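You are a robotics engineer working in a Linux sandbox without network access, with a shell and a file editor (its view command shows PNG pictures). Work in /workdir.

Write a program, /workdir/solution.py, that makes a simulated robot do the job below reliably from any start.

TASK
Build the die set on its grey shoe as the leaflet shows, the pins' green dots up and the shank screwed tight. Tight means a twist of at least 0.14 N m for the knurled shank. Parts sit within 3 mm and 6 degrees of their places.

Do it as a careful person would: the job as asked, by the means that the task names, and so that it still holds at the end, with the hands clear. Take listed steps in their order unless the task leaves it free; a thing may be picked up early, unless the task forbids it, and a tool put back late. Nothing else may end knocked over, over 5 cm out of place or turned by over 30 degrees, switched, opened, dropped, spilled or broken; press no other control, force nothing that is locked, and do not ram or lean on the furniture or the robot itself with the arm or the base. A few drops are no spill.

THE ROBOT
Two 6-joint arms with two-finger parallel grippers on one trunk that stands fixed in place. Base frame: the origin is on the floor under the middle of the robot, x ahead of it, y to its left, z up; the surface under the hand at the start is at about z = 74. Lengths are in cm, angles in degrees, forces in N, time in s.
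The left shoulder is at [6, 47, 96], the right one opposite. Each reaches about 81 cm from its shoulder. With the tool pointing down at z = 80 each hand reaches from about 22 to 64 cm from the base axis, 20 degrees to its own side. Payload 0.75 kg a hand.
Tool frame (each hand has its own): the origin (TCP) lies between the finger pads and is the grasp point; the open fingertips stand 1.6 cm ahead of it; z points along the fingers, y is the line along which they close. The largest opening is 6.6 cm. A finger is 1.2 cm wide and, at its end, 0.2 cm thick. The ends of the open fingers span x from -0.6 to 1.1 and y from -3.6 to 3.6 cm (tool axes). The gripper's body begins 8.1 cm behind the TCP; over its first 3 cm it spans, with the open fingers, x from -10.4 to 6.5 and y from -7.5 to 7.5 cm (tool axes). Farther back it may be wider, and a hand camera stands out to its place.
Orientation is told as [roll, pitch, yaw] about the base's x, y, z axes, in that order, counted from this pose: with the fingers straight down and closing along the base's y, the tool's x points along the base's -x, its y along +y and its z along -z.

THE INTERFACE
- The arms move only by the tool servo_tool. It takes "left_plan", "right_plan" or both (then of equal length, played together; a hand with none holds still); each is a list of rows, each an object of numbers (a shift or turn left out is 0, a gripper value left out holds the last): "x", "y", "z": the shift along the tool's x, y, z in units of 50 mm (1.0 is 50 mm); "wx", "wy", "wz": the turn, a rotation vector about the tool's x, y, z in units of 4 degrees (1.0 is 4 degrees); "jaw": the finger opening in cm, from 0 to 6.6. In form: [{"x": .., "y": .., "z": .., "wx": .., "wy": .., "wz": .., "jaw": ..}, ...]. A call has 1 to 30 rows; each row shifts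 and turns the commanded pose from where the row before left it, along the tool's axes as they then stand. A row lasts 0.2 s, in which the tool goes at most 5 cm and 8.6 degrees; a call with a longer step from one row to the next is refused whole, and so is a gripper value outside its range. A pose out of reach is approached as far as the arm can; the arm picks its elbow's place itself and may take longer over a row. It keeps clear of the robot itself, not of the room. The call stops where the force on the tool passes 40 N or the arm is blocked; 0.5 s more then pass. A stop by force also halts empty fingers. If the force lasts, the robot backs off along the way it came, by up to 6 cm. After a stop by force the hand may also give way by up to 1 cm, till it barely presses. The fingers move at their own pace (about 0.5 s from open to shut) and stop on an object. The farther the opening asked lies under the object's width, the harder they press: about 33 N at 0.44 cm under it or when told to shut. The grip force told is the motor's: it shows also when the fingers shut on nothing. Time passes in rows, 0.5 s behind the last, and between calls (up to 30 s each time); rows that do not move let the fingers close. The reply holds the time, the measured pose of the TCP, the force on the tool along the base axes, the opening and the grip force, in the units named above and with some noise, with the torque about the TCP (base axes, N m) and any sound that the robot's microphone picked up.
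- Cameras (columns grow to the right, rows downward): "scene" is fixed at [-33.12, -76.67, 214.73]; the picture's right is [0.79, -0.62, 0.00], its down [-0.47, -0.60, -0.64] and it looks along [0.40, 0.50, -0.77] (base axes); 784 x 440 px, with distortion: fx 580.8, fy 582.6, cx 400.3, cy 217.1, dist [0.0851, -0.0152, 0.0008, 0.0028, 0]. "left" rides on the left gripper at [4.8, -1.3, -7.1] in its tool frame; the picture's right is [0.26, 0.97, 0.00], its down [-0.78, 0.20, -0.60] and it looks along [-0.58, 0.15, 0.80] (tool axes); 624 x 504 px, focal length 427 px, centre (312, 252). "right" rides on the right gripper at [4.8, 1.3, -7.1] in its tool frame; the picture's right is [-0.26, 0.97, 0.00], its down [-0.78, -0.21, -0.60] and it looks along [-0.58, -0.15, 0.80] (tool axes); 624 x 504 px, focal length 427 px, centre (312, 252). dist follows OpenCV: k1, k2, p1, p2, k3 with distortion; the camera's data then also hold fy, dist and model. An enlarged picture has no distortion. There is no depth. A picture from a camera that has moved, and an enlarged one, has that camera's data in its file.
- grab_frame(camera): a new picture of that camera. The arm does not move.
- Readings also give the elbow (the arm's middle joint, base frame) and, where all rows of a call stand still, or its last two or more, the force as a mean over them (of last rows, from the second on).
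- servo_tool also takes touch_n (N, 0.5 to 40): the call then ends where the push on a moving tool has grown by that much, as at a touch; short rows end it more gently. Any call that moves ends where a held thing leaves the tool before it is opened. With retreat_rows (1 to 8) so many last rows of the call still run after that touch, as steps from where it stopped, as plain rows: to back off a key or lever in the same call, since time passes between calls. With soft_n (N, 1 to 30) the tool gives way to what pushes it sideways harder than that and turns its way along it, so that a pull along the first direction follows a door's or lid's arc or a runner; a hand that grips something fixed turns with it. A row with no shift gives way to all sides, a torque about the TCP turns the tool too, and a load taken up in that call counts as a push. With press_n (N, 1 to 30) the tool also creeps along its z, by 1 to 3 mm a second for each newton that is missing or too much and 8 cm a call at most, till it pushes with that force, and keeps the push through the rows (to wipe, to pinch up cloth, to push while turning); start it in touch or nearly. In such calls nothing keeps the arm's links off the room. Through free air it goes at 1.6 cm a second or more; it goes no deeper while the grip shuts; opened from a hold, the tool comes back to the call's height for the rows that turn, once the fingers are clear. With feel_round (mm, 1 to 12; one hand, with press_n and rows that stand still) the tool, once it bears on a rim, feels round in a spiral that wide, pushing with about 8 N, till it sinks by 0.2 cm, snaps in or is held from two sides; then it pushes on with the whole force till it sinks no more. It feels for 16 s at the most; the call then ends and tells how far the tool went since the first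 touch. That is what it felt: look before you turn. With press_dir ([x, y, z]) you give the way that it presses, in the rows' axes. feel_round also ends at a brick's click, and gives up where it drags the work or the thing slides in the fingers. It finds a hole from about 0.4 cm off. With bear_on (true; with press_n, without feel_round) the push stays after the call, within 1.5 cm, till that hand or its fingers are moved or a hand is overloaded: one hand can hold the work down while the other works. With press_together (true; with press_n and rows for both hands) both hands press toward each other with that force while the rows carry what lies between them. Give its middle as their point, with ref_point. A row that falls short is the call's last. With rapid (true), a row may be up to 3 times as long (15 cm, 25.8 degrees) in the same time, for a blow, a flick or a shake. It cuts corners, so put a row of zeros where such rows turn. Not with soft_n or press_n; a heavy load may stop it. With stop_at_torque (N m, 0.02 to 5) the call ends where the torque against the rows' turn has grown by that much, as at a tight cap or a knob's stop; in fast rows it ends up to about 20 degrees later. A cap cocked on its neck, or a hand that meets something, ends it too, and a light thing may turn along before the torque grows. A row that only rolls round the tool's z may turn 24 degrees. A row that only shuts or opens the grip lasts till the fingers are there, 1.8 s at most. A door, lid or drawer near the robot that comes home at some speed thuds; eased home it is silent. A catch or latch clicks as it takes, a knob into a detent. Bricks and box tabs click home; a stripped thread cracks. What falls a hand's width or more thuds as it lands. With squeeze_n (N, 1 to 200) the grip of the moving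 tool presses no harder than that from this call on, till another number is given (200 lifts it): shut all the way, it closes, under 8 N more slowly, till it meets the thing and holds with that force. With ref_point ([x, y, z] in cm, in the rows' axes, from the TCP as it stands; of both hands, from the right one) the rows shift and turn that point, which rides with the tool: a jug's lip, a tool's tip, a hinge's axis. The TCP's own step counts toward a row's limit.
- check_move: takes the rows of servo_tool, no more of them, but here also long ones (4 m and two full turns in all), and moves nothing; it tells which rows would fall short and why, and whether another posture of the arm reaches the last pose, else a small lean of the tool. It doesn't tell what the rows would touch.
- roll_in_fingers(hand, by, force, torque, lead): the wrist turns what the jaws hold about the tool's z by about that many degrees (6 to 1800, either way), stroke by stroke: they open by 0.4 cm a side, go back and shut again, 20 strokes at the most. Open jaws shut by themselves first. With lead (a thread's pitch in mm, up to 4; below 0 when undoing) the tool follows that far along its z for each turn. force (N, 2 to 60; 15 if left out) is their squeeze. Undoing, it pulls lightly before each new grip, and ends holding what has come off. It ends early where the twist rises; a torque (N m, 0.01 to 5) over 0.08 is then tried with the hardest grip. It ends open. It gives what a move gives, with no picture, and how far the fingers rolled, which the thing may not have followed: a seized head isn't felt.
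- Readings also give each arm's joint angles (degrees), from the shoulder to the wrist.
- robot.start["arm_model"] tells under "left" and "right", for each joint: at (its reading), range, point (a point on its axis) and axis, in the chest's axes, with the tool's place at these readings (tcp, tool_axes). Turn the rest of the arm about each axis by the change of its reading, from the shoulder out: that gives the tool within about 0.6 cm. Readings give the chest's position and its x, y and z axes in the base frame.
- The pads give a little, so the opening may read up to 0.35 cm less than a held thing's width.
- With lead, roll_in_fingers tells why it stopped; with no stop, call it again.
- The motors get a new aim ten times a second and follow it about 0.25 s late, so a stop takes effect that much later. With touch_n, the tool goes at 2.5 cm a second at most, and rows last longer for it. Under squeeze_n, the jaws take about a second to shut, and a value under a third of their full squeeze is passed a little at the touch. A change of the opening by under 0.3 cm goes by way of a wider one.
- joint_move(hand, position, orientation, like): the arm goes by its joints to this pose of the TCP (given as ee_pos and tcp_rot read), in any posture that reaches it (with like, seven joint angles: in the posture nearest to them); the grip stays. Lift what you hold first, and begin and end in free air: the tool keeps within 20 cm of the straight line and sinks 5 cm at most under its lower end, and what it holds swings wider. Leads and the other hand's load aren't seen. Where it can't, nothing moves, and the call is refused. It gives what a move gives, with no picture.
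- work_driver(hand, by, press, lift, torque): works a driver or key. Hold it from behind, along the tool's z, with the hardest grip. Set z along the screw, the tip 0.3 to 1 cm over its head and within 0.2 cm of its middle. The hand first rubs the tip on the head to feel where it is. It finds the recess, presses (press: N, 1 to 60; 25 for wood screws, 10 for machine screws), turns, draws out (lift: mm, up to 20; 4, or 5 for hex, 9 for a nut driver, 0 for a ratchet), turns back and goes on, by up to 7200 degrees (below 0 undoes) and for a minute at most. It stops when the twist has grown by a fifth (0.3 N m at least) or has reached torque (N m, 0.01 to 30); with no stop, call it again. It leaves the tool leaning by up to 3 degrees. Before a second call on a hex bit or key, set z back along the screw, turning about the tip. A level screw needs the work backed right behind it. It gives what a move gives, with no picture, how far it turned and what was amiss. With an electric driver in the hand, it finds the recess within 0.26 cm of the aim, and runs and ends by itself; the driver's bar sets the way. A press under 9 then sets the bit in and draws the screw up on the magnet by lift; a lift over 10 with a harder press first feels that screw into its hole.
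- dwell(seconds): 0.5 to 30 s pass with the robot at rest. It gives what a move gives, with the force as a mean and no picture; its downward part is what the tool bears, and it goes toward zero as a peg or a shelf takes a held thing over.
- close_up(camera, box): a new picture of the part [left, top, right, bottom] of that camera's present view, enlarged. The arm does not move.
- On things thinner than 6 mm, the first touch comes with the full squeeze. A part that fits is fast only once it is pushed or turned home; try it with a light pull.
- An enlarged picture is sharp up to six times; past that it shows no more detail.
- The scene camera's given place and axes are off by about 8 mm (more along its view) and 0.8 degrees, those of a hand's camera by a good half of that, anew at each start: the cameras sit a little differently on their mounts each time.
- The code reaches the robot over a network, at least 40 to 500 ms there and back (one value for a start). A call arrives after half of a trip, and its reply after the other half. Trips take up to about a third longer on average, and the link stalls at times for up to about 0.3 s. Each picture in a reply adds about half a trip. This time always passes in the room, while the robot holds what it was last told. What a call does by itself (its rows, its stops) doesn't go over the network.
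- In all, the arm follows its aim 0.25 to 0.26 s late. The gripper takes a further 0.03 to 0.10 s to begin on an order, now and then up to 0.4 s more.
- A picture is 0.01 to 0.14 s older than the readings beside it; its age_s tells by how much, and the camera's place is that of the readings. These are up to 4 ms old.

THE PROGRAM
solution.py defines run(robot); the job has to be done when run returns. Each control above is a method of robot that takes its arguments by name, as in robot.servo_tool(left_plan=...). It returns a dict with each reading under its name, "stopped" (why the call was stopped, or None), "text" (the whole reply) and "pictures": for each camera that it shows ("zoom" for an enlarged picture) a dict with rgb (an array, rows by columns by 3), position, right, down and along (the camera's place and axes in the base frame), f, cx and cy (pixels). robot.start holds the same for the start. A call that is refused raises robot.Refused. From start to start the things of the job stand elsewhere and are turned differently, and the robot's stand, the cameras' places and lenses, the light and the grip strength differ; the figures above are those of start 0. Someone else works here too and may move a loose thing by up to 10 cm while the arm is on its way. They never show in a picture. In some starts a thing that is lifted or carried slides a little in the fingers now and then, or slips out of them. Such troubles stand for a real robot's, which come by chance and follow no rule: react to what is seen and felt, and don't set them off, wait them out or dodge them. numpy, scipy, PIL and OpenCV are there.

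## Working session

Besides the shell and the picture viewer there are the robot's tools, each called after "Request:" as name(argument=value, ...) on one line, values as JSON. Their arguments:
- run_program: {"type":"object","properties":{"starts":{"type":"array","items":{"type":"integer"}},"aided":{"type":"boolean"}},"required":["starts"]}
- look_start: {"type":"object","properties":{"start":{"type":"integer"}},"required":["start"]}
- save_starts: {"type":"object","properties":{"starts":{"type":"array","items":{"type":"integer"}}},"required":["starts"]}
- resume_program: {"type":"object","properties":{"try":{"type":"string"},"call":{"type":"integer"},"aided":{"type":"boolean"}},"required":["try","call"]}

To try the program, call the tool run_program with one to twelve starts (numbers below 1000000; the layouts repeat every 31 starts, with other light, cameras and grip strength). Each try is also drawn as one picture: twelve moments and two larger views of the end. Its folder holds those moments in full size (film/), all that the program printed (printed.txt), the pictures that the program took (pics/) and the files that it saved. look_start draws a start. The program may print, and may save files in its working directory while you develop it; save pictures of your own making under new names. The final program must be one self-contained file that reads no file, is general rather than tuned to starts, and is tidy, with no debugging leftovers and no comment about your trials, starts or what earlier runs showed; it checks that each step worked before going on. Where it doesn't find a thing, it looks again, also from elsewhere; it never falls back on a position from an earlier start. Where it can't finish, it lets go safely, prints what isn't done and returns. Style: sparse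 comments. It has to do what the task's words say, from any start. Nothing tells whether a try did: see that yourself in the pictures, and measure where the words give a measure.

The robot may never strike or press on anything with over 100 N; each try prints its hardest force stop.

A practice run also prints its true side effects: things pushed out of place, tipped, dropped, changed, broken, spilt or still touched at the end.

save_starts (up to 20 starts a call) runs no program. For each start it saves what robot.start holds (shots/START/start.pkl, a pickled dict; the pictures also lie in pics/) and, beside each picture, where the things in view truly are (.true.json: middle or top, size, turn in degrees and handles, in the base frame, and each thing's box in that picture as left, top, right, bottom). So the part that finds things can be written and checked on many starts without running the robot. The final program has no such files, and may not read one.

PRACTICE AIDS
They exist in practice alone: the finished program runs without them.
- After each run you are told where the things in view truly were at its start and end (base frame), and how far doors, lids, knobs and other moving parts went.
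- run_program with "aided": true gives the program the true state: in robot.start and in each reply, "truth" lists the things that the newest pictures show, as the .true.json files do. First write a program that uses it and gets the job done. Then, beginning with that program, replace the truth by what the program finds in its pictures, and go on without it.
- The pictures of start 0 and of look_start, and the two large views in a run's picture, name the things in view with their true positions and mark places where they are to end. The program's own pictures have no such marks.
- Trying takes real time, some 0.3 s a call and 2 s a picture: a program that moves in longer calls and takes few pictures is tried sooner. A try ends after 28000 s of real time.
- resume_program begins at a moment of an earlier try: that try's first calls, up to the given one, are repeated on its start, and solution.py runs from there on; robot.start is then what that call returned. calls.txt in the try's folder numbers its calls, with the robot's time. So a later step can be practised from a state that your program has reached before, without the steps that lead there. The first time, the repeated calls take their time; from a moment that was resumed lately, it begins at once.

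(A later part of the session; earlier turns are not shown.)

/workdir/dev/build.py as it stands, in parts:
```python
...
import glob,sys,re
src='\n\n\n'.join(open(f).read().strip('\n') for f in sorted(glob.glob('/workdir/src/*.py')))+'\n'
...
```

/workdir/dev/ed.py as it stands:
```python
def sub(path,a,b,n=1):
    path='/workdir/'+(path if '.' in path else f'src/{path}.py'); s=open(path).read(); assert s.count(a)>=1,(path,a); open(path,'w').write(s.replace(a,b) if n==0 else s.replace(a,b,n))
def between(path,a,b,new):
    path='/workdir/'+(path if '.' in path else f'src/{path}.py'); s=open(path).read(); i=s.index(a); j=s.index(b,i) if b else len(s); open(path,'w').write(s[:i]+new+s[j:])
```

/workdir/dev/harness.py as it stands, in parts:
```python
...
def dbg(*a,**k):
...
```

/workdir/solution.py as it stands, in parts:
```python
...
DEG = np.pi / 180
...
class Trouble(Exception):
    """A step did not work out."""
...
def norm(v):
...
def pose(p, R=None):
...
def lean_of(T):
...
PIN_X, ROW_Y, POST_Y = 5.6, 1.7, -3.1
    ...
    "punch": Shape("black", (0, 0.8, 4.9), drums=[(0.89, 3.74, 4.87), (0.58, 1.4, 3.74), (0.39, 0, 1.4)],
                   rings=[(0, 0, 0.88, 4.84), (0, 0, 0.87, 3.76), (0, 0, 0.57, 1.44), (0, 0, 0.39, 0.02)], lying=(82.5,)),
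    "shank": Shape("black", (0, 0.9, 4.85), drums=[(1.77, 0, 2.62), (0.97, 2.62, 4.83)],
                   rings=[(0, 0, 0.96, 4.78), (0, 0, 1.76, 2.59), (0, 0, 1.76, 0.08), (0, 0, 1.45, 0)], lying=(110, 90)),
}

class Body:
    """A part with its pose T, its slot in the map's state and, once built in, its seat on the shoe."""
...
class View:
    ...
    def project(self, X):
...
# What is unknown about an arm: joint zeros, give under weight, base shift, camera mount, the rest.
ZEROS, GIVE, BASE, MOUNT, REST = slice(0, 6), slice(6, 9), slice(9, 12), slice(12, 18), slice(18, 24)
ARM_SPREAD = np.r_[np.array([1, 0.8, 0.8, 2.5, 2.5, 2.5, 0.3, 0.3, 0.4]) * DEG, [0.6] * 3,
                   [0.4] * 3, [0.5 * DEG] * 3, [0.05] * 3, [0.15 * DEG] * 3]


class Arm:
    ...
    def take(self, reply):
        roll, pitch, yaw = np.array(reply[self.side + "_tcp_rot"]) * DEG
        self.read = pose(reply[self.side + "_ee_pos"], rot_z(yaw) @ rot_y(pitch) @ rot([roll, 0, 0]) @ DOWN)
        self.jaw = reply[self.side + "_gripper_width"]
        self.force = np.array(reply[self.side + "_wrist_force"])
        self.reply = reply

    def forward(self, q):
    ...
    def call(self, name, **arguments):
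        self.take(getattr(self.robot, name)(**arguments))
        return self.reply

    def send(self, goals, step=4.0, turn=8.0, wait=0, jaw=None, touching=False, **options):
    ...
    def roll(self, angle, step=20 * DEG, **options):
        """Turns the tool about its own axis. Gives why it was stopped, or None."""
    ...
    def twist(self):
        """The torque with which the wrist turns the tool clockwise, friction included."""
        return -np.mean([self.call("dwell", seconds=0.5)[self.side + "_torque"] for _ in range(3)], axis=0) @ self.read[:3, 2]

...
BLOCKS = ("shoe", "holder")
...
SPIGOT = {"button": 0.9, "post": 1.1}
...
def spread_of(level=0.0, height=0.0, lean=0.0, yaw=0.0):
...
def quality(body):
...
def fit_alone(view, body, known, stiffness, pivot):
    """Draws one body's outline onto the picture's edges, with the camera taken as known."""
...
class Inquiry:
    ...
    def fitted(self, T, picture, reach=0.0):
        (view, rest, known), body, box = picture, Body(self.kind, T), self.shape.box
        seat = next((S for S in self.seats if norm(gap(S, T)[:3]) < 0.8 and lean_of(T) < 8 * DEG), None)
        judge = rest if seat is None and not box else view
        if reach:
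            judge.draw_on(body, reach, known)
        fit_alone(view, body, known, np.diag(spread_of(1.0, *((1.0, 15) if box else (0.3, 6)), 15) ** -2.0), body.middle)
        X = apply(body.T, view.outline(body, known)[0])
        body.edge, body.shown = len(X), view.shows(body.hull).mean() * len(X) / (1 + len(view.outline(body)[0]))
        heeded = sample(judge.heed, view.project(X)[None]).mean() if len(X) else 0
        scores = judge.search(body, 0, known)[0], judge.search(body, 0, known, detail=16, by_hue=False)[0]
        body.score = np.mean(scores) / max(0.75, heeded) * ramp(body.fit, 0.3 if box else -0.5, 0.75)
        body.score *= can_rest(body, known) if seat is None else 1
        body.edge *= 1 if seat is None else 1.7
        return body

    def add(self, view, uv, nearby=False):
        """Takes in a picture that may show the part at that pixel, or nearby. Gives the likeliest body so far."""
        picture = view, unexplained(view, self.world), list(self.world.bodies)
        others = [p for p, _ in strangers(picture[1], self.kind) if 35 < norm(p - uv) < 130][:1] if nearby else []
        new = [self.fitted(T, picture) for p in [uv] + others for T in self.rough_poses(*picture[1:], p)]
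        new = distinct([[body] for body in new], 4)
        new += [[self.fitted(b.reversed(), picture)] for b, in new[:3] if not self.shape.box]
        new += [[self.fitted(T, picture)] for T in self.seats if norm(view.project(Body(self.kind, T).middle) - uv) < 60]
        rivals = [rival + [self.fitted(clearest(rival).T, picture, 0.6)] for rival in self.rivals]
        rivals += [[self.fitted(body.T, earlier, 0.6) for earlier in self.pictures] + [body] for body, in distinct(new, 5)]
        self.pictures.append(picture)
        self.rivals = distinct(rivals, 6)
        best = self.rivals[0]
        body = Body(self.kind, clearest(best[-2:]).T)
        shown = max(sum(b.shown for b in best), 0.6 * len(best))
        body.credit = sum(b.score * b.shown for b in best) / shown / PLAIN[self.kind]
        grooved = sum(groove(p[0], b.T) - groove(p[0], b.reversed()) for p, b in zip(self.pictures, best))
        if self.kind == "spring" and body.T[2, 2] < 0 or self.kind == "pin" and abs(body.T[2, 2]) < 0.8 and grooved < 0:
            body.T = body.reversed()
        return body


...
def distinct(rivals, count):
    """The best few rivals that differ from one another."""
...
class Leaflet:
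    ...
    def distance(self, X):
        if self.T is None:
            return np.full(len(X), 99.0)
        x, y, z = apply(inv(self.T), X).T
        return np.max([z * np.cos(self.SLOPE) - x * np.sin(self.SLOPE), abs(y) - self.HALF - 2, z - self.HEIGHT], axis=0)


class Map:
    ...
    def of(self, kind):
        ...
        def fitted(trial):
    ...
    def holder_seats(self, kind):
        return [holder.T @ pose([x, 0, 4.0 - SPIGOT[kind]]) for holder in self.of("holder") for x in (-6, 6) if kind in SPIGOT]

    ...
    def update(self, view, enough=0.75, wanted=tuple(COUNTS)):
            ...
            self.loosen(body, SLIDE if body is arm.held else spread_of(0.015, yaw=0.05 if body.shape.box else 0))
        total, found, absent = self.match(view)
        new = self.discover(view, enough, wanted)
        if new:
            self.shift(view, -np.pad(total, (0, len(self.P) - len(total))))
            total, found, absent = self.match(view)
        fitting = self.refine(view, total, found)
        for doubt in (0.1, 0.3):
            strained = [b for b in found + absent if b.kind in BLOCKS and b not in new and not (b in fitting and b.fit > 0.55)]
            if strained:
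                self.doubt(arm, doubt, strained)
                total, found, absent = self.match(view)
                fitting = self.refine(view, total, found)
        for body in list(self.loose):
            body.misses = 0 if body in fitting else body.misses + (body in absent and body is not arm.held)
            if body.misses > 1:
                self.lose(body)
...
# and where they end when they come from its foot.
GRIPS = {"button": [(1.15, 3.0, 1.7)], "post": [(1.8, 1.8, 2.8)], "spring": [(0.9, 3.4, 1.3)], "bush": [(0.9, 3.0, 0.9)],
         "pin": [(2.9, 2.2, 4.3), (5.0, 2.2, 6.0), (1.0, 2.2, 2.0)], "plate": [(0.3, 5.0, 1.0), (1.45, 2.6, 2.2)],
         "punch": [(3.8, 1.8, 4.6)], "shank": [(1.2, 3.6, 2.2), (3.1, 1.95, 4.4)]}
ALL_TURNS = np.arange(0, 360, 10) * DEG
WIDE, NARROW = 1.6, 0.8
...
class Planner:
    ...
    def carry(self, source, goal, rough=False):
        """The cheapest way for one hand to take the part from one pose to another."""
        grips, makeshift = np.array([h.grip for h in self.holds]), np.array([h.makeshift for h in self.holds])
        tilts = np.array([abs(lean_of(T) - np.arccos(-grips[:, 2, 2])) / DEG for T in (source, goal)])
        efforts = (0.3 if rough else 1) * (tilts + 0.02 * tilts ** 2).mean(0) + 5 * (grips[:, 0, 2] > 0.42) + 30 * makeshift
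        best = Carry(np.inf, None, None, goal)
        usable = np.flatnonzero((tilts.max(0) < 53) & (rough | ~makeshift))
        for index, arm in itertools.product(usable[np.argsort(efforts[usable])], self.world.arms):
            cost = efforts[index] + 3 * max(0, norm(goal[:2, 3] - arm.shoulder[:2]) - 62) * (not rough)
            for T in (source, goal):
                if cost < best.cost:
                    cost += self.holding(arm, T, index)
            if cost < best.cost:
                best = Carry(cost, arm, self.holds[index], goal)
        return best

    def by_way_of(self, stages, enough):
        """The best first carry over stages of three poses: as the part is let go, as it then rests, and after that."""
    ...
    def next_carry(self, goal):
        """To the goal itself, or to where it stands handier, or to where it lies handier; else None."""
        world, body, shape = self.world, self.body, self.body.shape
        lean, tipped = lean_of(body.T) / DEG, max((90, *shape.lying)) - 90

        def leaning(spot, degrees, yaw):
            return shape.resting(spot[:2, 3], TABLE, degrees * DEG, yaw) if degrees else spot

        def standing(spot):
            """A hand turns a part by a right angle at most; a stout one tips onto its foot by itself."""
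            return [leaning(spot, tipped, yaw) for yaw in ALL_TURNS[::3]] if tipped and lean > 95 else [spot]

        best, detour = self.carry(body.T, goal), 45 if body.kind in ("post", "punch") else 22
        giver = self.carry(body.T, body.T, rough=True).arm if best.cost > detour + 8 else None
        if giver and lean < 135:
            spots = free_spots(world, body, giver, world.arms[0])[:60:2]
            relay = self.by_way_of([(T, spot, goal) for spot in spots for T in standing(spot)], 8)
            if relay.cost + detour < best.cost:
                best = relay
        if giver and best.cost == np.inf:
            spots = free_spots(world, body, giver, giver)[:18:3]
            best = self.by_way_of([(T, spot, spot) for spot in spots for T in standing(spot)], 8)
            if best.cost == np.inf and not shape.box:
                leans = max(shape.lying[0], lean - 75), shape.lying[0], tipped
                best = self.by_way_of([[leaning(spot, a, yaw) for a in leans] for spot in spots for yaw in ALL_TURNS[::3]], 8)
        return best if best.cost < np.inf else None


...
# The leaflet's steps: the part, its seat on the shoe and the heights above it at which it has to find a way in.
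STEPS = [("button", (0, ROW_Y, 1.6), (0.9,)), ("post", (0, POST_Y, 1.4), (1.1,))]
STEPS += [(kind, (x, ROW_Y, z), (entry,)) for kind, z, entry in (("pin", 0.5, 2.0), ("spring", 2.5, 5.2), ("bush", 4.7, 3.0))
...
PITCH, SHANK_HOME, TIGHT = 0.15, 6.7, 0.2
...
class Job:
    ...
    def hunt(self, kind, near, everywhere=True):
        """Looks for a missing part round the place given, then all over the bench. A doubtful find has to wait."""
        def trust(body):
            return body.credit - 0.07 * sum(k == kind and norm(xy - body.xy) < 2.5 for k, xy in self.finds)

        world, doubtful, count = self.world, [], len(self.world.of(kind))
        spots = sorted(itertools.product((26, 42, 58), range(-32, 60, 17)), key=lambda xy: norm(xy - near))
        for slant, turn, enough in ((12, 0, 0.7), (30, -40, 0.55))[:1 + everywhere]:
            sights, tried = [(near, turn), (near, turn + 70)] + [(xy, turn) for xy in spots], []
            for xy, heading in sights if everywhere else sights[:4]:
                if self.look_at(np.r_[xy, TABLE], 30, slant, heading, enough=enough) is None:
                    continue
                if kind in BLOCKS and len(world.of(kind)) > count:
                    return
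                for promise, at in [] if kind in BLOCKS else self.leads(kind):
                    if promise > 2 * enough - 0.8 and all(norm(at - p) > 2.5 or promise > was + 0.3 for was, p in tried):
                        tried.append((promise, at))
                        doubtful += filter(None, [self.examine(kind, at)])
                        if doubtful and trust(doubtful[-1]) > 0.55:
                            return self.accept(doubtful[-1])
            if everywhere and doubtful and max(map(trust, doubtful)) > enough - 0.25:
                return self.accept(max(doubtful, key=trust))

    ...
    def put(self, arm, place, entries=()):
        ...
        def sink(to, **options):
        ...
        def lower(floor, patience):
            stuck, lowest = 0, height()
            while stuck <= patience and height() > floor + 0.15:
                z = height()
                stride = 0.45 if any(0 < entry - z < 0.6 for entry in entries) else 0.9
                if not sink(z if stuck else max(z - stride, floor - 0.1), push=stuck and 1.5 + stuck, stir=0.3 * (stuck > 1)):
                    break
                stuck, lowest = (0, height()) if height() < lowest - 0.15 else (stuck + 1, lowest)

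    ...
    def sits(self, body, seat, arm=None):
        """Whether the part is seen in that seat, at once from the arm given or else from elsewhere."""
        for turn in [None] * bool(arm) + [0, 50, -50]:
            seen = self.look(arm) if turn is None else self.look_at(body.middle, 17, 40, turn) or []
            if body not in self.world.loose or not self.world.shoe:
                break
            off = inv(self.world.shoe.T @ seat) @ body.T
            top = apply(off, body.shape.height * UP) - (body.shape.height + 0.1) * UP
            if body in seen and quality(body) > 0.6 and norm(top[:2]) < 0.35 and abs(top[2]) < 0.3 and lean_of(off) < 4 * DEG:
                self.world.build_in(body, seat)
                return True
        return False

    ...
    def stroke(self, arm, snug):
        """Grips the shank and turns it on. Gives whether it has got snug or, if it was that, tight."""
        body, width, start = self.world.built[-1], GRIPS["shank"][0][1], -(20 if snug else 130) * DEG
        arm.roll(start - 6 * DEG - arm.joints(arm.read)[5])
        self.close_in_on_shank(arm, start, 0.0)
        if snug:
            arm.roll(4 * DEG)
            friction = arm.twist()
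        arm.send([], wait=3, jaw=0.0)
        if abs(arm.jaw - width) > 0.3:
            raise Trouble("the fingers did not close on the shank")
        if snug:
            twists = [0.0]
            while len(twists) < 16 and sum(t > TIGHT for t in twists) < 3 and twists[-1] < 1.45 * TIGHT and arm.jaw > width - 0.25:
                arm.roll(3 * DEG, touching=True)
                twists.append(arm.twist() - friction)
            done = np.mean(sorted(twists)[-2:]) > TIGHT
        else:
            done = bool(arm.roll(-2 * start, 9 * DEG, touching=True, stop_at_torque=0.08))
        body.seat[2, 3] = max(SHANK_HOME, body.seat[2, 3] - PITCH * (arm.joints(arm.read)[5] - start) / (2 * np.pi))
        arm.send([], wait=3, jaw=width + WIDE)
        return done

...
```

```bash
cd /workdir/dev; python3 - <<'E'
from ed import *
sub('b_shapes','(0, 0, 0.39, 0.02)], lying=(82.5,)),','(0, 0, 0.39, 0.02)],\n                   lying=(82.5,)),')
sub('b_shapes','(0, 0, 1.45, 0)], lying=(110, 90)),','(0, 0, 1.45, 0)],\n                   lying=(110, 90)),')
sub('d_arm','''        return -np.mean([self.call("dwell", seconds=0.5)[self.side + "_torque"] for _ in range(3)], axis=0) @ self.read[:3, 2]''',
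'''        torques = [self.call("dwell", seconds=0.5)[self.side + "_torque"] for _ in range(3)]
        return -np.mean(torques, axis=0) @ self.read[:3, 2]''')
sub('d_arm','''ZEROS, GIVE, BASE, MOUNT, REST = slice(0, 6), slice(6, 9), slice(9, 12), slice(12, 18), slice(18, 24)
''','')
sub('d_arm','''[0.05] * 3, [0.15 * DEG] * 3]
''','''[0.05] * 3, [0.15 * DEG] * 3]
MOUNT, REST = slice(12, 18), slice(18, 24)
''')
sub('d_arm','''        self.force = np.array(reply[self.side + "_wrist_force"])
        self.reply = reply
''','''        dbg(force=setattr(self, 'force', np.array(reply[self.side + "_wrist_force"])), r=setattr(self, 'reply', reply))
''')
sub('d_arm','''        self.take(getattr(self.robot, name)(**arguments))
        return self.reply
''','''        try:
            reply = getattr(self.robot, name)(**arguments)
        except self.robot.Refused as refusal:
            raise Trouble(f"the robot refused a call ({refusal})") from refusal
        self.take(reply)
        return reply
''')
sub('e_map','''        fit_alone(view, body, known, np.diag(spread_of(1.0, *((1.0, 15) if box else (0.3, 6)), 15) ** -2.0), body.middle)''',
'''        spread = spread_of(1.0, 1.0, 15, 15) if box else spread_of(1.0, 0.3, 6, 15)
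        fit_alone(view, body, known, np.diag(spread ** -2.0), body.middle)''')
sub('e_map','''        new += [[self.fitted(T, picture)] for T in self.seats if norm(view.project(Body(self.kind, T).middle) - uv) < 60]''',
'''        seats = [T for T in self.seats if norm(view.project(Body(self.kind, T).middle) - uv) < 60]
        new = distinct(new + [[self.fitted(T, picture)] for T in seats], 5)''')
sub('e_map','for body, in distinct(new, 5)]','for body, in new]')
sub('e_map','''        return np.max([z * np.cos(self.SLOPE) - x * np.sin(self.SLOPE), abs(y) - self.HALF - 2, z - self.HEIGHT], axis=0)''',
'''        before = z * np.cos(self.SLOPE) - x * np.sin(self.SLOPE)
        return np.max([before, abs(y) - self.HALF - 2, z - self.HEIGHT], axis=0)''')
sub('e_map','''        return [holder.T @ pose([x, 0, 4.0 - SPIGOT[kind]]) for holder in self.of("holder") for x in (-6, 6) if kind in SPIGOT]''',
'''        holders = self.of("holder") if kind in SPIGOT else []
        return [holder.T @ pose([x, 0, 4.0 - SPIGOT[kind]]) for holder in holders for x in (-6, 6)]''')
sub('e_map','''            strained = [b for b in found + absent if b.kind in BLOCKS and b not in new and not (b in fitting and b.fit > 0.55)]''',
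'''            easy = new + [b for b in fitting if b.fit > 0.55]
            strained = [b for b in found + absent if b.kind in BLOCKS and b not in easy]''')
between('f_plan','GRIPS = {','ALL_TURNS','''GRIPS = {"button": [(1.15, 3.0, 1.7)], "post": [(1.8, 1.8, 2.8)], "spring": [(0.9, 3.4, 1.3)],
         "pin": [(2.9, 2.2, 4.3), (5.0, 2.2, 6.0), (1.0, 2.2, 2.0)], "plate": [(0.3, 5.0, 1.0), (1.45, 2.6, 2.2)],
         "bush": [(0.9, 3.0, 0.9)], "punch": [(3.8, 1.8, 4.6)], "shank": [(1.2, 3.6, 2.2), (3.1, 1.95, 4.4)]}
''')
sub('f_plan','''        efforts = (0.3 if rough else 1) * (tilts + 0.02 * tilts ** 2).mean(0) + 5 * (grips[:, 0, 2] > 0.42) + 30 * makeshift''',
'''        efforts = (0.3 if rough else 1) * (tilts + 0.02 * tilts ** 2).mean(0)
        efforts += 5 * (grips[:, 0, 2] > 0.42) + 30 * makeshift''')
sub('f_plan','''                best = self.by_way_of([[leaning(spot, a, yaw) for a in leans] for spot in spots for yaw in ALL_TURNS[::3]], 8)''',
'''                stages = [[leaning(spot, a, yaw) for a in leans] for spot in spots for yaw in ALL_TURNS[::3]]
                best = self.by_way_of(stages, 8)''')
between('g_job','STEPS = [','PITCH,','''STEPS = [("button", (0, ROW_Y, 1.6), (0.9,)), ("post", (0, POST_Y, 1.4), (1.1,)),
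         ("pin", (PIN_X, ROW_Y, 0.5), (2.0,)), ("pin", (-PIN_X, ROW_Y, 0.5), (2.0,)),
         ("spring", (PIN_X, ROW_Y, 2.5), (5.2,)), ("spring", (-PIN_X, ROW_Y, 2.5), (5.2,)),
         ("bush", (PIN_X, ROW_Y, 4.7), (3.0,)), ("bush", (-PIN_X, ROW_Y, 4.7), (3.0,)),
         ("plate", (0, ROW_Y, 5.25), (2.45, 1.45)),
         ("punch", (0, ROW_Y, 3.85), (3.7,)), ("shank", (0, ROW_Y, 7.3), (1.5,))]
''')
sub('g_job','''                    if promise > 2 * enough - 0.8 and all(norm(at - p) > 2.5 or promise > was + 0.3 for was, p in tried):''',
'''                    fresh = all(norm(at - p) > 2.5 or promise > was + 0.3 for was, p in tried)
                    if fresh and promise > 2 * enough - 0.8:''')
sub('g_job','''                if not sink(z if stuck else max(z - stride, floor - 0.1), push=stuck and 1.5 + stuck, stir=0.3 * (stuck > 1)):''',
'''                aim = z if stuck else max(z - stride, floor - 0.1)
                if not sink(aim, push=stuck and 1.5 + stuck, stir=0.3 * (stuck > 1)):''')
sub('g_job','''            if body in seen and quality(body) > 0.6 and norm(top[:2]) < 0.35 and abs(top[2]) < 0.3 and lean_of(off) < 4 * DEG:''',
'''            in_place = norm(top[:2]) < 0.35 and abs(top[2]) < 0.3 and lean_of(off) < 4 * DEG
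            if body in seen and quality(body) > 0.6 and in_place:''')
sub('g_job','''            while len(twists) < 16 and sum(t > TIGHT for t in twists) < 3 and twists[-1] < 1.45 * TIGHT and arm.jaw > width - 0.25:
                arm.roll(3 * DEG, touching=True)
                twists.append(arm.twist() - friction)
''','''            for _ in range(15):
                arm.roll(3 * DEG, touching=True)
                twists.append(arm.twist() - friction)
                if sum(t > TIGHT for t in twists) > 2 or twists[-1] > 1.45 * TIGHT or arm.jaw < width - 0.25:
                    break
''')
E
cd /workdir; python3 dev/build.py; awk 'length>120' solution.py; cp -r src src_037
```

```text
1977 lines
```

Request:
run_program(starts=[310,311,312,313,314,315,316,317,318,319])

```text
start 310: the program ran to its end; ended at 1137 s after 684 calls; force stops 4, the hardest at 40 N; side effects: none; picture: runs/037_start310/film.png
truly, at the start (base frame, cm): passed pin middle [48.0, 40.0, 77.6], turned -26.0 degrees; die spring middle [39.1, 39.3, 75.1], turned -96.0 degrees; guide bush middle [28.8, 22.7, 75.0], turned 90.0 degrees; passed pin middle [52.4, 32.4, 77.6], turned 169.0 degrees; die spring middle [31.1, 14.5, 75.1], turned -161.0 degrees; guide bush middle [50.2, 26.2, 75.0], turned 126.0 degrees; die button middle [30.0, -8.9, 78.1], turned -88.0 degrees; stop post middle [30.4, -20.9, 78.6], turned -88.0 degrees; top plate middle [47.1, -17.5, 75.1], turned -136.0 degrees; round punch middle [51.2, -6.5, 76.4], turned -133.0 degrees; knurled shank middle [34.0, -30.7, 76.4], turned 62.0 degrees; die shoe middle [45.1, 10.5, 75.2], turned -90.0 degrees; punch holder middle [30.2, -14.9, 76.0], turned -88.0 degrees; leaflet middle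 [75.7, 14.5, 87.3], turned -96.0 degrees
truly, at the end (base frame, cm): passed pin middle [46.8, 16.1, 78.1], turned -55.0 degrees; guide bush middle [46.8, 16.1, 79.7], turned 104.0 degrees; passed pin middle [46.7, 4.9, 78.1], turned 138.0 degrees; guide bush middle [46.7, 4.9, 79.7], turned 111.0 degrees; stop post middle [42.0, 10.5, 77.1], turned -60.0 degrees; top plate middle [46.8, 10.6, 80.4], turned -91.0 degrees; knurled shank middle [46.8, 10.6, 83.2], turned -138.0 degrees; spool carton middle [35.6, -50.5, 75.6], turned -87.0 degrees; card box left inner wall middle [41.6, -62.6, 74.1], turned to 0.0 degrees (shut 90.0, open 0.0); card box left front ear middle [31.9, -70.0, 74.1], turned to 0.0 degrees (shut 90.0, open 0.0); card box left wall top middle [41.6, -66.0, 74.1], turned to 0.0 degrees (shut 90.0, open 0.0); card box left outer wall middle [41.6, -69.5, 74.1], turned to 0.0 degrees (shut 90.0, open 0.0); punch holder middle [30.1, -14.8, 76.0], turned -87.0 degrees
truly, parts that move: card box left inner wall turns from 90 (shut) to 0 (open) degrees: 0 at the start, 0 to 0 on the way, 0 at the end; card box left wall top turns from 90 (shut) to 0 (open) degrees: 0 at the start, 0 to 0 on the way, 0 at the end; card box left outer wall turns from 90 (shut) to 0 (open) degrees: 0 at the start, 0 to 0 on the way, 0 at the end; card box left front ear turns from 90 (shut) to 0 (open) degrees: 0 at the start, 0 to 0 on the way, 0 at the end
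The die set is built and its shank is tight.

start 311: the program ran to its end; ended at 1289 s after 731 calls; force stops 0; side effects: none; picture: runs/037_start311/film.png
truly, at the start (base frame, cm): passed pin middle [38.3, 28.0, 77.6], turned 21.0 degrees; die spring middle [62.4, 0.7, 75.1], turned -138.0 degrees; guide bush middle [32.1, 32.1, 75.0], turned -114.0 degrees; passed pin middle [63.4, 20.8, 77.6], turned -78.0 degrees; die spring middle [30.3, 18.8, 75.1], turned -122.0 degrees; guide bush middle [45.0, 26.2, 75.0], turned -61.0 degrees; die button middle [36.1, -6.0, 78.1], turned -90.0 degrees; stop post middle [36.1, -18.0, 78.6], turned -90.0 degrees; top plate middle [54.4, -11.6, 75.1], turned -144.0 degrees; round punch middle [42.5, -13.1, 76.4], turned -72.0 degrees; knurled shank middle [28.9, -9.7, 76.4], turned 124.0 degrees; punch holder middle [36.1, -12.0, 76.0], turned -90.0 degrees; die shoe middle [45.1, 10.5, 75.2], turned -90.0 degrees
truly, at the end (base frame, cm): passed pin middle [46.9, 16.1, 78.1], turned 10.0 degrees; die spring middle [46.8, 4.9, 77.6], turned 177.0 degrees; guide bush middle [46.9, 16.1, 79.7], turned -118.0 degrees; passed pin middle [46.7, 4.9, 78.1], turned -98.0 degrees; guide bush middle [46.7, 4.9, 79.7], turned -91.0 degrees; stop post middle [42.0, 10.5, 77.1], turned -59.0 degrees; top plate middle [46.8, 10.5, 80.4], turned -92.0 degrees; knurled shank middle [46.8, 10.5, 83.2], turned 158.0 degrees; spool carton middle [35.6, -50.5, 75.6], turned -87.0 degrees; card box left inner wall middle [41.6, -62.6, 74.1], turned to 0.0 degrees (shut 90.0, open 0.0); card box left front ear middle [31.9, -70.0, 74.1], turned to 0.0 degrees (shut 90.0, open 0.0); card box left wall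 top middle [41.6, -66.0, 74.1], turned to 0.0 degrees (shut 90.0, open 0.0); card box left outer wall middle [41.6, -69.5, 74.1], turned to 0.0 degrees (shut 90.0, open 0.0)
truly, parts that move: card box left inner wall turns from 90 (shut) to 0 (open) degrees: 0 at the start, 0 to 0 on the way, 0 at the end; card box left front ear turns from 90 (shut) to 0 (open) degrees: 0 at the start, 0 to 0 on the way, 0 at the end; card box left wall top turns from 90 (shut) to 0 (open) degrees: 0 at the start, 0 to 0 on the way, 0 at the end; card box left outer wall turns from 90 (shut) to 0 (open) degrees: 0 at the start, 0 to 0 on the way, 0 at the end
The die set is built and its shank is tight.

start 312: the program ran to its end; ended at 1219 s after 600 calls; force stops 0; side effects: none; picture: runs/037_start312/film.png
truly, at the start (base frame, cm): passed pin middle [57.1, 9.7, 77.6], turned -83.0 degrees; die spring middle [42.2, -4.8, 75.1], turned -145.0 degrees; guide bush middle [52.2, 17.2, 75.0], turned 154.0 degrees; passed pin middle [22.3, 21.9, 77.6], turned -110.0 degrees; die spring middle [26.7, 30.7, 75.1], turned 177.0 degrees; guide bush middle [56.0, 26.0, 75.0], turned -26.0 degrees; die button middle [24.7, -3.8, 78.1], turned -71.0 degrees; stop post middle [28.6, -15.1, 78.6], turned -71.0 degrees; top plate middle [45.1, -19.6, 75.1], turned 93.0 degrees; round punch middle [23.4, 5.0, 76.4], turned -138.0 degrees; knurled shank middle [52.5, -17.3, 76.4], turned -152.0 degrees; die shoe middle [40.1, 10.5, 75.2], turned -90.0 degrees; punch holder middle [26.7, -9.4, 76.0], turned -71.0 degrees; leaflet middle [72.8, 3.5, 87.3], turned -92.0 degrees
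truly, at the end (base frame, cm): passed pin middle [41.7, 4.9, 78.1], turned -91.0 degrees; die spring middle [41.8, 4.8, 77.6], turned -146.0 degrees; guide bush middle [41.7, 4.9, 79.7], turned 133.0 degrees; passed pin middle [41.9, 16.1, 78.1], turned -122.0 degrees; die spring middle [41.8, 16.0, 77.6], turned 177.0 degrees; guide bush middle [41.9, 16.2, 79.7], turned -46.0 degrees; die button middle [41.8, 10.5, 76.6], turned -40.0 degrees; stop post middle [37.0, 10.5, 77.1], turned -50.0 degrees; top plate middle [41.8, 10.6, 80.4], turned 89.0 degrees; knurled shank middle [41.8, 10.6, 83.2], turned -157.0 degrees; spool carton middle [30.6, -50.5, 75.6], turned -87.0 degrees; card box left inner wall middle [36.6, -62.6, 74.1], turned to 0.0 degrees (shut 90.0, open 0.0); card box left wall top middle [36.6, -66.0, 74.1], turned to 0.0 degrees (shut 90.0, open 0.0); card box left front ear middle [26.9, -70.0, 74.1], turned to 0.0 degrees (shut 90.0, open 0.0); card box left outer wall middle [36.6, -69.5, 74.1], turned to 0.0 degrees (shut 90.0, open 0.0)
truly, parts that move: card box left inner wall turns from 90 (shut) to 0 (open) degrees: 0 at the start, 0 to 0 on the way, 0 at the end; card box left wall top turns from 90 (shut) to 0 (open) degrees: 0 at the start, 0 to 0 on the way, 0 at the end; card box left front ear turns from 90 (shut) to 0 (open) degrees: 0 at the start, 0 to 0 on the way, 0 at the end; card box left outer wall turns from 90 (shut) to 0 (open) degrees: 0 at the start, 0 to 0 on the way, 0 at the end
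The die set is built and its shank is tight.

start 313: the program ran to its end; ended at 1073 s after 649 calls; force stops 0; side effects: none; picture: runs/037_start313/film.png
truly, at the start (base frame, cm): passed pin middle [58.8, -6.9, 77.6], turned 38.0 degrees; die spring middle [61.3, 31.4, 75.1], turned 98.0 degrees; guide bush middle [62.0, 19.8, 75.0], turned 31.0 degrees; passed pin middle [58.2, 5.9, 77.6], turned 89.0 degrees; die spring middle [38.9, 40.8, 75.1], turned 55.0 degrees; guide bush middle [50.9, 24.2, 75.0], turned 25.0 degrees; die button middle [43.4, -4.9, 78.1], turned -94.0 degrees; stop post middle [42.5, -16.9, 78.6], turned -94.0 degrees; top plate middle [58.5, -19.4, 75.1], turned 2.0 degrees; round punch middle [43.6, -23.8, 76.4], turned 13.0 degrees; knurled shank middle [32.5, -17.6, 76.4], turned 126.0 degrees; punch holder middle [43.0, -10.9, 76.0], turned -94.0 degrees; die shoe middle [50.1, 10.5, 75.2], turned -90.0 degrees; leaflet middle [80.6, 10.5, 87.3], turned -80.0 degrees
truly, at the end (base frame, cm): passed pin middle [51.8, 16.1, 78.1], turned 87.0 degrees; die spring middle [51.8, 4.8, 77.6], turned 67.0 degrees; guide bush middle [51.7, 4.9, 79.7], turned 21.0 degrees; passed pin middle [51.8, 4.9, 78.1], turned 89.0 degrees; guide bush middle [51.9, 16.1, 79.7], turned 28.0 degrees; stop post middle [47.0, 10.5, 77.1], turned -49.0 degrees; top plate middle [51.8, 10.6, 80.4], turned 89.0 degrees; knurled shank middle [51.8, 10.6, 83.2], turned 161.0 degrees; spool carton middle [40.6, -50.5, 75.6], turned -87.0 degrees; card box left inner wall middle [46.6, -62.6, 74.1], turned to 0.0 degrees (shut 90.0, open 0.0); card box left front ear middle [36.9, -70.0, 74.1], turned to 0.0 degrees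 (shut 90.0, open 0.0); card box left wall top middle [46.6, -66.0, 74.1], turned to 0.0 degrees (shut 90.0, open 0.0)
truly, parts that move: card box left inner wall turns from 90 (shut) to 0 (open) degrees: 0 at the start, 0 to 0 on the way, 0 at the end; card box left front ear turns from 90 (shut) to 0 (open) degrees: 0 at the start, 0 to 0 on the way, 0 at the end; card box left wall top turns from 90 (shut) to 0 (open) degrees: 0 at the start, 0 to 0 on the way, 0 at the end; card box left outer wall turns from 90 (shut) to 0 (open) degrees: 0 at the start, 0 to 0 on the way, 0 at the end
The die set is built and its shank is tight.

start 314: the program ran to its end; ended at 933 s after 632 calls; force stops 0; side effects: none; picture: runs/037_start314/film.png
truly, at the start (base frame, cm): passed pin middle [57.9, 39.5, 77.6], turned 177.0 degrees; die spring middle [39.2, 30.2, 75.1], turned -52.0 degrees; guide bush middle [32.4, 4.4, 75.0], turned 52.0 degrees; passed pin middle [61.1, 10.8, 77.6], turned 174.0 degrees; die spring middle [62.5, 17.8, 75.1], turned 146.0 degrees; guide bush middle [50.9, 22.9, 75.0], turned -180.0 degrees; die button middle [39.9, -8.8, 78.1], turned -96.0 degrees; stop post middle [38.6, -20.7, 78.6], turned -96.0 degrees; top plate middle [60.7, -22.3, 75.1], turned -176.0 degrees; round punch middle [45.8, -14.0, 76.4], turned -177.0 degrees; knurled shank middle [34.9, 20.2, 76.4], turned -177.0 degrees; punch holder middle [39.3, -14.8, 76.0], turned -96.0 degrees; die shoe middle [45.1, 10.5, 75.2], turned -90.0 degrees
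truly, at the end (base frame, cm): passed pin middle [46.8, 16.1, 78.1], turned 147.0 degrees; guide bush middle [46.9, 16.1, 79.7], turned 67.0 degrees; passed pin middle [46.7, 4.9, 78.1], turned 153.0 degrees; die spring middle [46.8, 4.9, 77.6], turned 125.0 degrees; guide bush middle [46.7, 4.9, 79.7], turned 157.0 degrees; stop post middle [42.0, 10.5, 77.1], turned -64.0 degrees; top plate middle [46.8, 10.6, 80.4], turned -91.0 degrees; knurled shank middle [46.8, 10.6, 83.2], turned 133.0 degrees; spool carton middle [35.6, -50.5, 75.6], turned -87.0 degrees; card box left inner wall middle [41.6, -62.6, 74.1], turned to 0.0 degrees (shut 90.0, open 0.0); card box left wall top middle [41.6, -66.0, 74.1], turned to 0.0 degrees (shut 90.0, open 0.0); card box left front ear middle [31.9, -70.0, 74.1], turned to 0.0 degrees (shut 90.0, open 0.0); card box left outer wall middle [41.6, -69.5, 74.1], turned to 0.0 degrees (shut 90.0, open 0.0)
truly, parts that move: card box left inner wall turns from 90 (shut) to 0 (open) degrees: 0 at the start, 0 to 0 on the way, 0 at the end; card box left wall top turns from 90 (shut) to 0 (open) degrees: 0 at the start, 0 to 0 on the way, 0 at the end; card box left front ear turns from 90 (shut) to 0 (open) degrees: 0 at the start, 0 to 0 on the way, 0 at the end; card box left outer wall turns from 90 (shut) to 0 (open) degrees: 0 at the start, 0 to 0 on the way, 0 at the end
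The die set is built and its shank is tight.

start 315: the program ran to its end; ended at 738 s after 576 calls; force stops 0; side effects: none; picture: runs/037_start315/film.png
truly, at the start (base frame, cm): passed pin middle [28.6, 20.9, 77.6], turned 129.0 degrees; die spring middle [40.3, -1.2, 75.1], turned 96.0 degrees; guide bush middle [25.5, 29.0, 75.0], turned 127.0 degrees; passed pin middle [57.8, 13.8, 77.6], turned 116.0 degrees; die spring middle [50.7, 30.3, 75.1], turned -137.0 degrees; guide bush middle [26.1, 45.7, 75.0], turned -49.0 degrees; die button middle [30.1, -4.2, 78.1], turned -91.0 degrees; stop post middle [29.8, -16.2, 78.6], turned -91.0 degrees; top plate middle [53.3, -5.7, 75.1], turned 50.0 degrees; round punch middle [27.6, 3.1, 76.4], turned -52.0 degrees; knurled shank middle [40.7, -20.5, 76.4], turned 124.0 degrees; punch holder middle [30.0, -10.2, 76.0], turned -91.0 degrees; die shoe middle [40.1, 15.5, 75.2], turned -90.0 degrees; leaflet middle [72.0, 5.4, 87.3], turned -90.0 degrees
truly, at the end (base frame, cm): passed pin middle [41.9, 21.1, 78.1], turned 137.0 degrees; guide bush middle [41.7, 9.9, 79.7], turned 115.0 degrees; passed pin middle [41.7, 9.9, 78.1], turned 95.0 degrees; guide bush middle [41.9, 21.1, 79.7], turned -91.0 degrees; stop post middle [37.0, 15.5, 77.1], turned -89.0 degrees; top plate middle [41.8, 15.5, 80.4], turned 88.0 degrees; knurled shank middle [41.8, 15.5, 83.2], turned 179.0 degrees; spool carton middle [30.6, -45.5, 75.6], turned -87.0 degrees; card box left inner wall middle [36.6, -57.6, 74.1], turned to 0.0 degrees (shut 90.0, open 0.0); card box left wall top middle [36.6, -61.0, 74.1], turned to 0.0 degrees (shut 90.0, open 0.0); card box left front ear middle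 [26.9, -65.0, 74.1], turned to 0.0 degrees (shut 90.0, open 0.0); card box left outer wall middle [36.6, -64.5, 74.1], turned to 0.0 degrees (shut 90.0, open 0.0); card box left back ear middle [46.3, -65.0, 74.1], turned to 0.0 degrees (shut 90.0, open 0.0)
truly, parts that move: card box left inner wall turns from 90 (shut) to 0 (open) degrees: 0 at the start, 0 to 0 on the way, 0 at the end; card box left wall top turns from 90 (shut) to 0 (open) degrees: 0 at the start, 0 to 0 on the way, 0 at the end; card box left front ear turns from 90 (shut) to 0 (open) degrees: 0 at the start, 0 to 0 on the way, 0 at the end; card box left outer wall turns from 90 (shut) to 0 (open) degrees: 0 at the start, 0 to 0 on the way, 0 at the end; card box left back ear turns from 90 (shut) to 0 (open) degrees: 0 at the start, 0 to 0 on the way, 0 at the end
The die set is built and its shank is tight.

start 316: the program ran to its end; ended at 700 s after 531 calls; force stops 0; side effects: none; picture: runs/037_start316/film.png
truly, at the start (base frame, cm): passed pin middle [37.1, 33.9, 77.6], turned 122.0 degrees; die spring middle [57.5, 19.7, 75.1], turned 64.0 degrees; guide bush middle [54.5, 41.2, 75.0], turned 68.0 degrees; passed pin middle [28.3, 14.9, 77.6], turned 14.0 degrees; die spring middle [52.0, 28.0, 75.1], turned 13.0 degrees; guide bush middle [51.9, 9.7, 75.0], turned -125.0 degrees; die button middle [25.2, -4.5, 78.1], turned -86.0 degrees; stop post middle [26.0, -16.5, 78.6], turned -86.0 degrees; top plate middle [45.9, -12.9, 75.1], turned 178.0 degrees; round punch middle [33.1, -1.2, 76.4], turned 97.0 degrees; knurled shank middle [43.9, 28.5, 76.4], turned -108.0 degrees; die shoe middle [40.1, 10.5, 75.2], turned -90.0 degrees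; punch holder middle [25.6, -10.5, 76.0], turned -86.0 degrees; leaflet middle [76.0, 15.3, 87.3], turned -90.0 degrees
truly, at the end (base frame, cm): passed pin middle [41.8, 16.1, 78.1], turned 101.0 degrees; die spring middle [41.8, 4.9, 77.6], turned 44.0 degrees; guide bush middle [41.9, 16.1, 79.7], turned 42.0 degrees; passed pin middle [41.8, 4.9, 78.1], turned 23.0 degrees; die spring middle [41.8, 16.1, 77.6], turned -7.0 degrees; guide bush middle [41.7, 4.9, 79.7], turned -137.0 degrees; die button middle [41.8, 10.5, 76.6], turned -67.0 degrees; stop post middle [37.0, 10.5, 77.1], turned -59.0 degrees; top plate middle [41.8, 10.5, 80.4], turned -91.0 degrees; knurled shank middle [41.8, 10.5, 83.2], turned -124.0 degrees; spool carton middle [30.6, -50.5, 75.6], turned -87.0 degrees; card box left inner wall middle [36.6, -62.6, 74.1], turned to 0.0 degrees (shut 90.0, open 0.0); card box left wall top middle [36.6, -66.0, 74.1], turned to 0.0 degrees (shut 90.0, open 0.0); card box left front ear middle [26.9, -70.0, 74.1], turned to 0.0 degrees (shut 90.0, open 0.0); card box left outer wall middle [36.6, -69.5, 74.1], turned to 0.0 degrees (shut 90.0, open 0.0)
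truly, parts that move: card box left inner wall turns from 90 (shut) to 0 (open) degrees: 0 at the start, 0 to 0 on the way, 0 at the end; card box left wall top turns from 90 (shut) to 0 (open) degrees: 0 at the start, 0 to 0 on the way, 0 at the end; card box left outer wall turns from 90 (shut) to 0 (open) degrees: 0 at the start, 0 to 0 on the way, 0 at the end; card box left front ear turns from 90 (shut) to 0 (open) degrees: 0 at the start, 0 to 0 on the way, 0 at the end
The die set is built and its shank is tight.

start 317: the program ran to its end; ended at 819 s after 519 calls; force stops 0; side effects: none; picture: runs/037_start317/film.png
truly, at the start (base frame, cm): passed pin middle [26.9, 19.8, 77.6], turned -10.0 degrees; die spring middle [31.3, 46.8, 75.1], turned -147.0 degrees; guide bush middle [48.7, 31.4, 75.0], turned -116.0 degrees; passed pin middle [47.6, 22.9, 77.6], turned 134.0 degrees; die spring middle [41.5, 27.3, 75.1], turned 35.0 degrees; guide bush middle [28.0, 31.7, 75.0], turned 101.0 degrees; die button middle [25.5, -1.9, 78.1], turned -98.0 degrees; stop post middle [23.8, -13.8, 78.6], turned -98.0 degrees; top plate middle [49.4, -2.2, 75.1], turned -95.0 degrees; round punch middle [44.7, -13.6, 76.4], turned -17.0 degrees; knurled shank middle [52.3, 10.4, 76.4], turned -107.0 degrees; punch holder middle [24.6, -7.9, 76.0], turned -98.0 degrees; die shoe middle [35.1, 10.5, 75.2], turned -90.0 degrees; leaflet middle [70.7, 12.0, 87.3], turned -88.0 degrees
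truly, at the end (base frame, cm): passed pin middle [36.9, 16.1, 78.1], turned 0.0 degrees; guide bush middle [36.7, 4.9, 79.7], turned -144.0 degrees; passed pin middle [36.7, 4.9, 78.1], turned 112.0 degrees; guide bush middle [36.9, 16.1, 79.7], turned 86.0 degrees; stop post middle [32.0, 10.5, 77.1], turned -65.0 degrees; top plate middle [36.8, 10.5, 80.4], turned -92.0 degrees; knurled shank middle [36.8, 10.5, 83.2], turned -119.0 degrees; spool carton middle [25.6, -50.5, 75.6], turned -87.0 degrees; card box left inner wall middle [31.6, -62.6, 74.1], turned to 0.0 degrees (shut 90.0, open 0.0); card box left wall top middle [31.6, -66.0, 74.1], turned to 0.0 degrees (shut 90.0, open 0.0); card box left outer wall middle [31.6, -69.5, 74.1], turned to 0.0 degrees (shut 90.0, open 0.0); card box left front ear middle [21.9, -70.0, 74.1], turned to 0.0 degrees (shut 90.0, open 0.0); card box left back ear middle [41.3, -70.0, 74.1], turned to 0.0 degrees (shut 90.0, open 0.0)
truly, parts that move: card box left outer wall turns from 90 (shut) to 0 (open) degrees: 0 at the start, 0 to 0 on the way, 0 at the end; card box left front ear turns from 90 (shut) to 0 (open) degrees: 0 at the start, 0 to 0 on the way, 0 at the end; card box left back ear turns from 90 (shut) to 0 (open) degrees: 0 at the start, 0 to 0 on the way, 0 at the end; card box left inner wall turns from 90 (shut) to 0 (open) degrees: 0 at the start, 0 to 0 on the way, 0 at the end; card box left wall top turns from 90 (shut) to 0 (open) degrees: 0 at the start, 0 to 0 on the way, 0 at the end
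The die set is built and its shank is tight.

start 318: the program ran to its end; ended at 863 s after 650 calls; force stops 0; side effects: none; picture: runs/037_start318/film.png
truly, at the start (base frame, cm): passed pin middle [29.7, 17.1, 77.6], turned 107.0 degrees; die spring middle [53.3, 28.2, 75.1], turned -132.0 degrees; guide bush middle [35.6, 24.1, 75.0], turned 21.0 degrees; passed pin middle [49.1, 37.6, 77.6], turned -150.0 degrees; die spring middle [43.8, 25.2, 75.1], turned -125.0 degrees; guide bush middle [57.3, 15.1, 75.0], turned 116.0 degrees; die button middle [31.1, -2.1, 78.1], turned -87.0 degrees; stop post middle [31.8, -14.0, 78.6], turned -87.0 degrees; top plate middle [41.9, -9.3, 75.1], turned 99.0 degrees; round punch middle [28.1, -27.4, 76.4], turned 78.0 degrees; knurled shank middle [53.3, -17.0, 76.4], turned -72.0 degrees; punch holder middle [31.4, -8.0, 76.0], turned -87.0 degrees; die shoe middle [45.1, 10.5, 75.2], turned -90.0 degrees
truly, at the end (base frame, cm): passed pin middle [46.8, 16.1, 78.1], turned 118.0 degrees; die spring middle [46.9, 4.9, 77.6], turned -158.0 degrees; guide bush middle [46.9, 16.1, 79.7], turned 22.0 degrees; passed pin middle [46.8, 4.9, 78.1], turned 170.0 degrees; guide bush middle [46.7, 5.0, 79.7], turned 89.0 degrees; stop post middle [42.0, 10.5, 77.1], turned -69.0 degrees; top plate middle [46.8, 10.6, 80.4], turned 89.0 degrees; knurled shank middle [46.8, 10.6, 83.2], turned -29.0 degrees; spool carton middle [35.6, -50.5, 75.6], turned -87.0 degrees; card box left inner wall middle [41.6, -62.6, 74.1], turned to 0.0 degrees (shut 90.0, open 0.0); card box left front ear middle [31.9, -70.0, 74.1], turned to 0.0 degrees (shut 90.0, open 0.0); card box left wall top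 middle [41.6, -66.0, 74.1], turned to 0.0 degrees (shut 90.0, open 0.0); card box left outer wall middle [41.6, -69.5, 74.1], turned to 0.0 degrees (shut 90.0, open 0.0)
truly, parts that move: card box left inner wall turns from 90 (shut) to 0 (open) degrees: 0 at the start, 0 to 0 on the way, 0 at the end; card box left outer wall turns from 90 (shut) to 0 (open) degrees: 0 at the start, 0 to 0 on the way, 0 at the end; card box left front ear turns from 90 (shut) to 0 (open) degrees: 0 at the start, 0 to 0 on the way, 0 at the end; card box left wall top turns from 90 (shut) to 0 (open) degrees: 0 at the start, 0 to 0 on the way, 0 at the end
The die set is built and its shank is tight.

start 319: the program ran to its end; ended at 751 s after 562 calls; force stops 0; side effects: none; picture: runs/037_start319/film.png
truly, at the start (base frame, cm): passed pin middle [60.6, 22.3, 77.6], turned -86.0 degrees; die spring middle [28.0, 23.1, 75.1], turned 74.0 degrees; guide bush middle [39.5, 40.6, 75.0], turned 24.0 degrees; passed pin middle [45.4, 36.3, 77.6], turned -13.0 degrees; die spring middle [39.2, 24.2, 75.1], turned 67.0 degrees; guide bush middle [60.9, 28.4, 75.0], turned -55.0 degrees; die button middle [38.3, -11.0, 78.1], turned -63.0 degrees; stop post middle [43.8, -21.7, 78.6], turned -63.0 degrees; top plate middle [53.2, -11.6, 75.1], turned 88.0 degrees; round punch middle [55.0, 9.0, 76.4], turned 116.0 degrees; knurled shank middle [29.6, -13.1, 76.4], turned 83.0 degrees; die shoe middle [45.1, 10.5, 75.2], turned -90.0 degrees; punch holder middle [41.1, -16.4, 76.0], turned -63.0 degrees
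truly, at the end (base frame, cm): passed pin middle [46.8, 4.9, 78.1], turned -116.0 degrees; guide bush middle [46.9, 16.1, 79.7], turned 0.0 degrees; passed pin middle [46.8, 16.1, 78.1], turned -34.0 degrees; guide bush middle [46.7, 4.9, 79.7], turned -90.0 degrees; top plate middle [46.8, 10.6, 80.4], turned 89.0 degrees; knurled shank middle [46.8, 10.6, 83.2], turned 118.0 degrees; spool carton middle [35.6, -50.5, 75.6], turned -87.0 degrees; card box left inner wall middle [41.6, -62.6, 74.1], turned to 0.0 degrees (shut 90.0, open 0.0); card box left front ear middle [31.9, -70.0, 74.1], turned to 0.0 degrees (shut 90.0, open 0.0); card box left wall top middle [41.6, -66.0, 74.1], turned to 0.0 degrees (shut 90.0, open 0.0); card box left outer wall middle [41.6, -69.5, 74.1], turned to 0.0 degrees (shut 90.0, open 0.0)
truly, parts that move: card box left inner wall turns from 90 (shut) to 0 (open) degrees: 0 at the start, 0 to 0 on the way, 0 at the end; card box left front ear turns from 90 (shut) to 0 (open) degrees: 0 at the start, 0 to 0 on the way, 0 at the end; card box left outer wall turns from 90 (shut) to 0 (open) degrees: 0 at the start, 0 to 0 on the way, 0 at the end; card box left wall top turns from 90 (shut) to 0 (open) degrees: 0 at the start, 0 to 0 on the way, 0 at the end
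The die set is built and its shank is tight.
```

```bash
cd /workdir; cp solution.py final_037.py; ls runs/037_start310 runs/037_start310/film; ls runs/037_start310/pics | head -4; head -c 900 runs/037_start310/calls.txt; echo; for r in runs/037_*; do echo $r; grep -i "stopped\|thud\|crack\|sound" $r/calls.txt | grep -v "torque grew" | cut -c1-170; done
```

```text
runs/037_start310:
calls.txt
film
film.png
pics
printed.txt
solution.py

runs/037_start310/film:
00_0s.png
01_52s.png
02_100s.png
03_142s.png
04_203s.png
05_284s.png
06_355s.png
07_498s.png
08_688s.png
09_857s.png
10_1001s.png
11_1137s.png
000_left.json
000_left.png
000_right.json
000_right.png
1 3.6 s servo_tool
2 6.1 s servo_tool
3 6.3 s grab_frame
4 8.7 s servo_tool
5 8.9 s grab_frame
6 10.5 s servo_tool
7 10.7 s grab_frame
8 14.6 s servo_tool
9 14.7 s grab_frame
10 17.7 s servo_tool
11 17.9 s grab_frame
12 21.0 s servo_tool
13 23.5 s servo_tool
14 23.7 s grab_frame
15 26.6 s servo_tool
16 26.7 s grab_frame
17 28.3 s servo_tool
18 28.5 s grab_frame
19 31.4 s servo_tool
20 31.6 s grab_frame
21 33.8 s servo_tool
22 34.0 s grab_frame
23 52.2 s servo_tool
24 52.4 s grab_frame
25 55.3 s servo_tool
26 55.5 s grab_frame
27 60.5 s servo_tool
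28 64.7 s servo_tool
29 64.9 s grab_frame
30 68.0 s servo_tool
31 68.3 s grab_frame
32 73.0 s servo_tool
33 76.7 s servo_tool
34 76.9 s grab_frame
35 81.0 s servo_tool
36 81.2 s grab_frame
37 87.0 s servo_tool
38 94.1 s servo_tool
39 95.2 s servo_tool
40 95.3 s grab_frame
41 97.4 s servo_tool
42 97.6 s grab_frame
43 99.0 s servo_tool
44 99.9 s s
runs/037_start310
runs/037_start311
runs/037_start312
runs/037_start313
runs/037_start314
runs/037_start315
runs/037_start316
runs/037_start317
runs/037_start318
runs/037_start319
```

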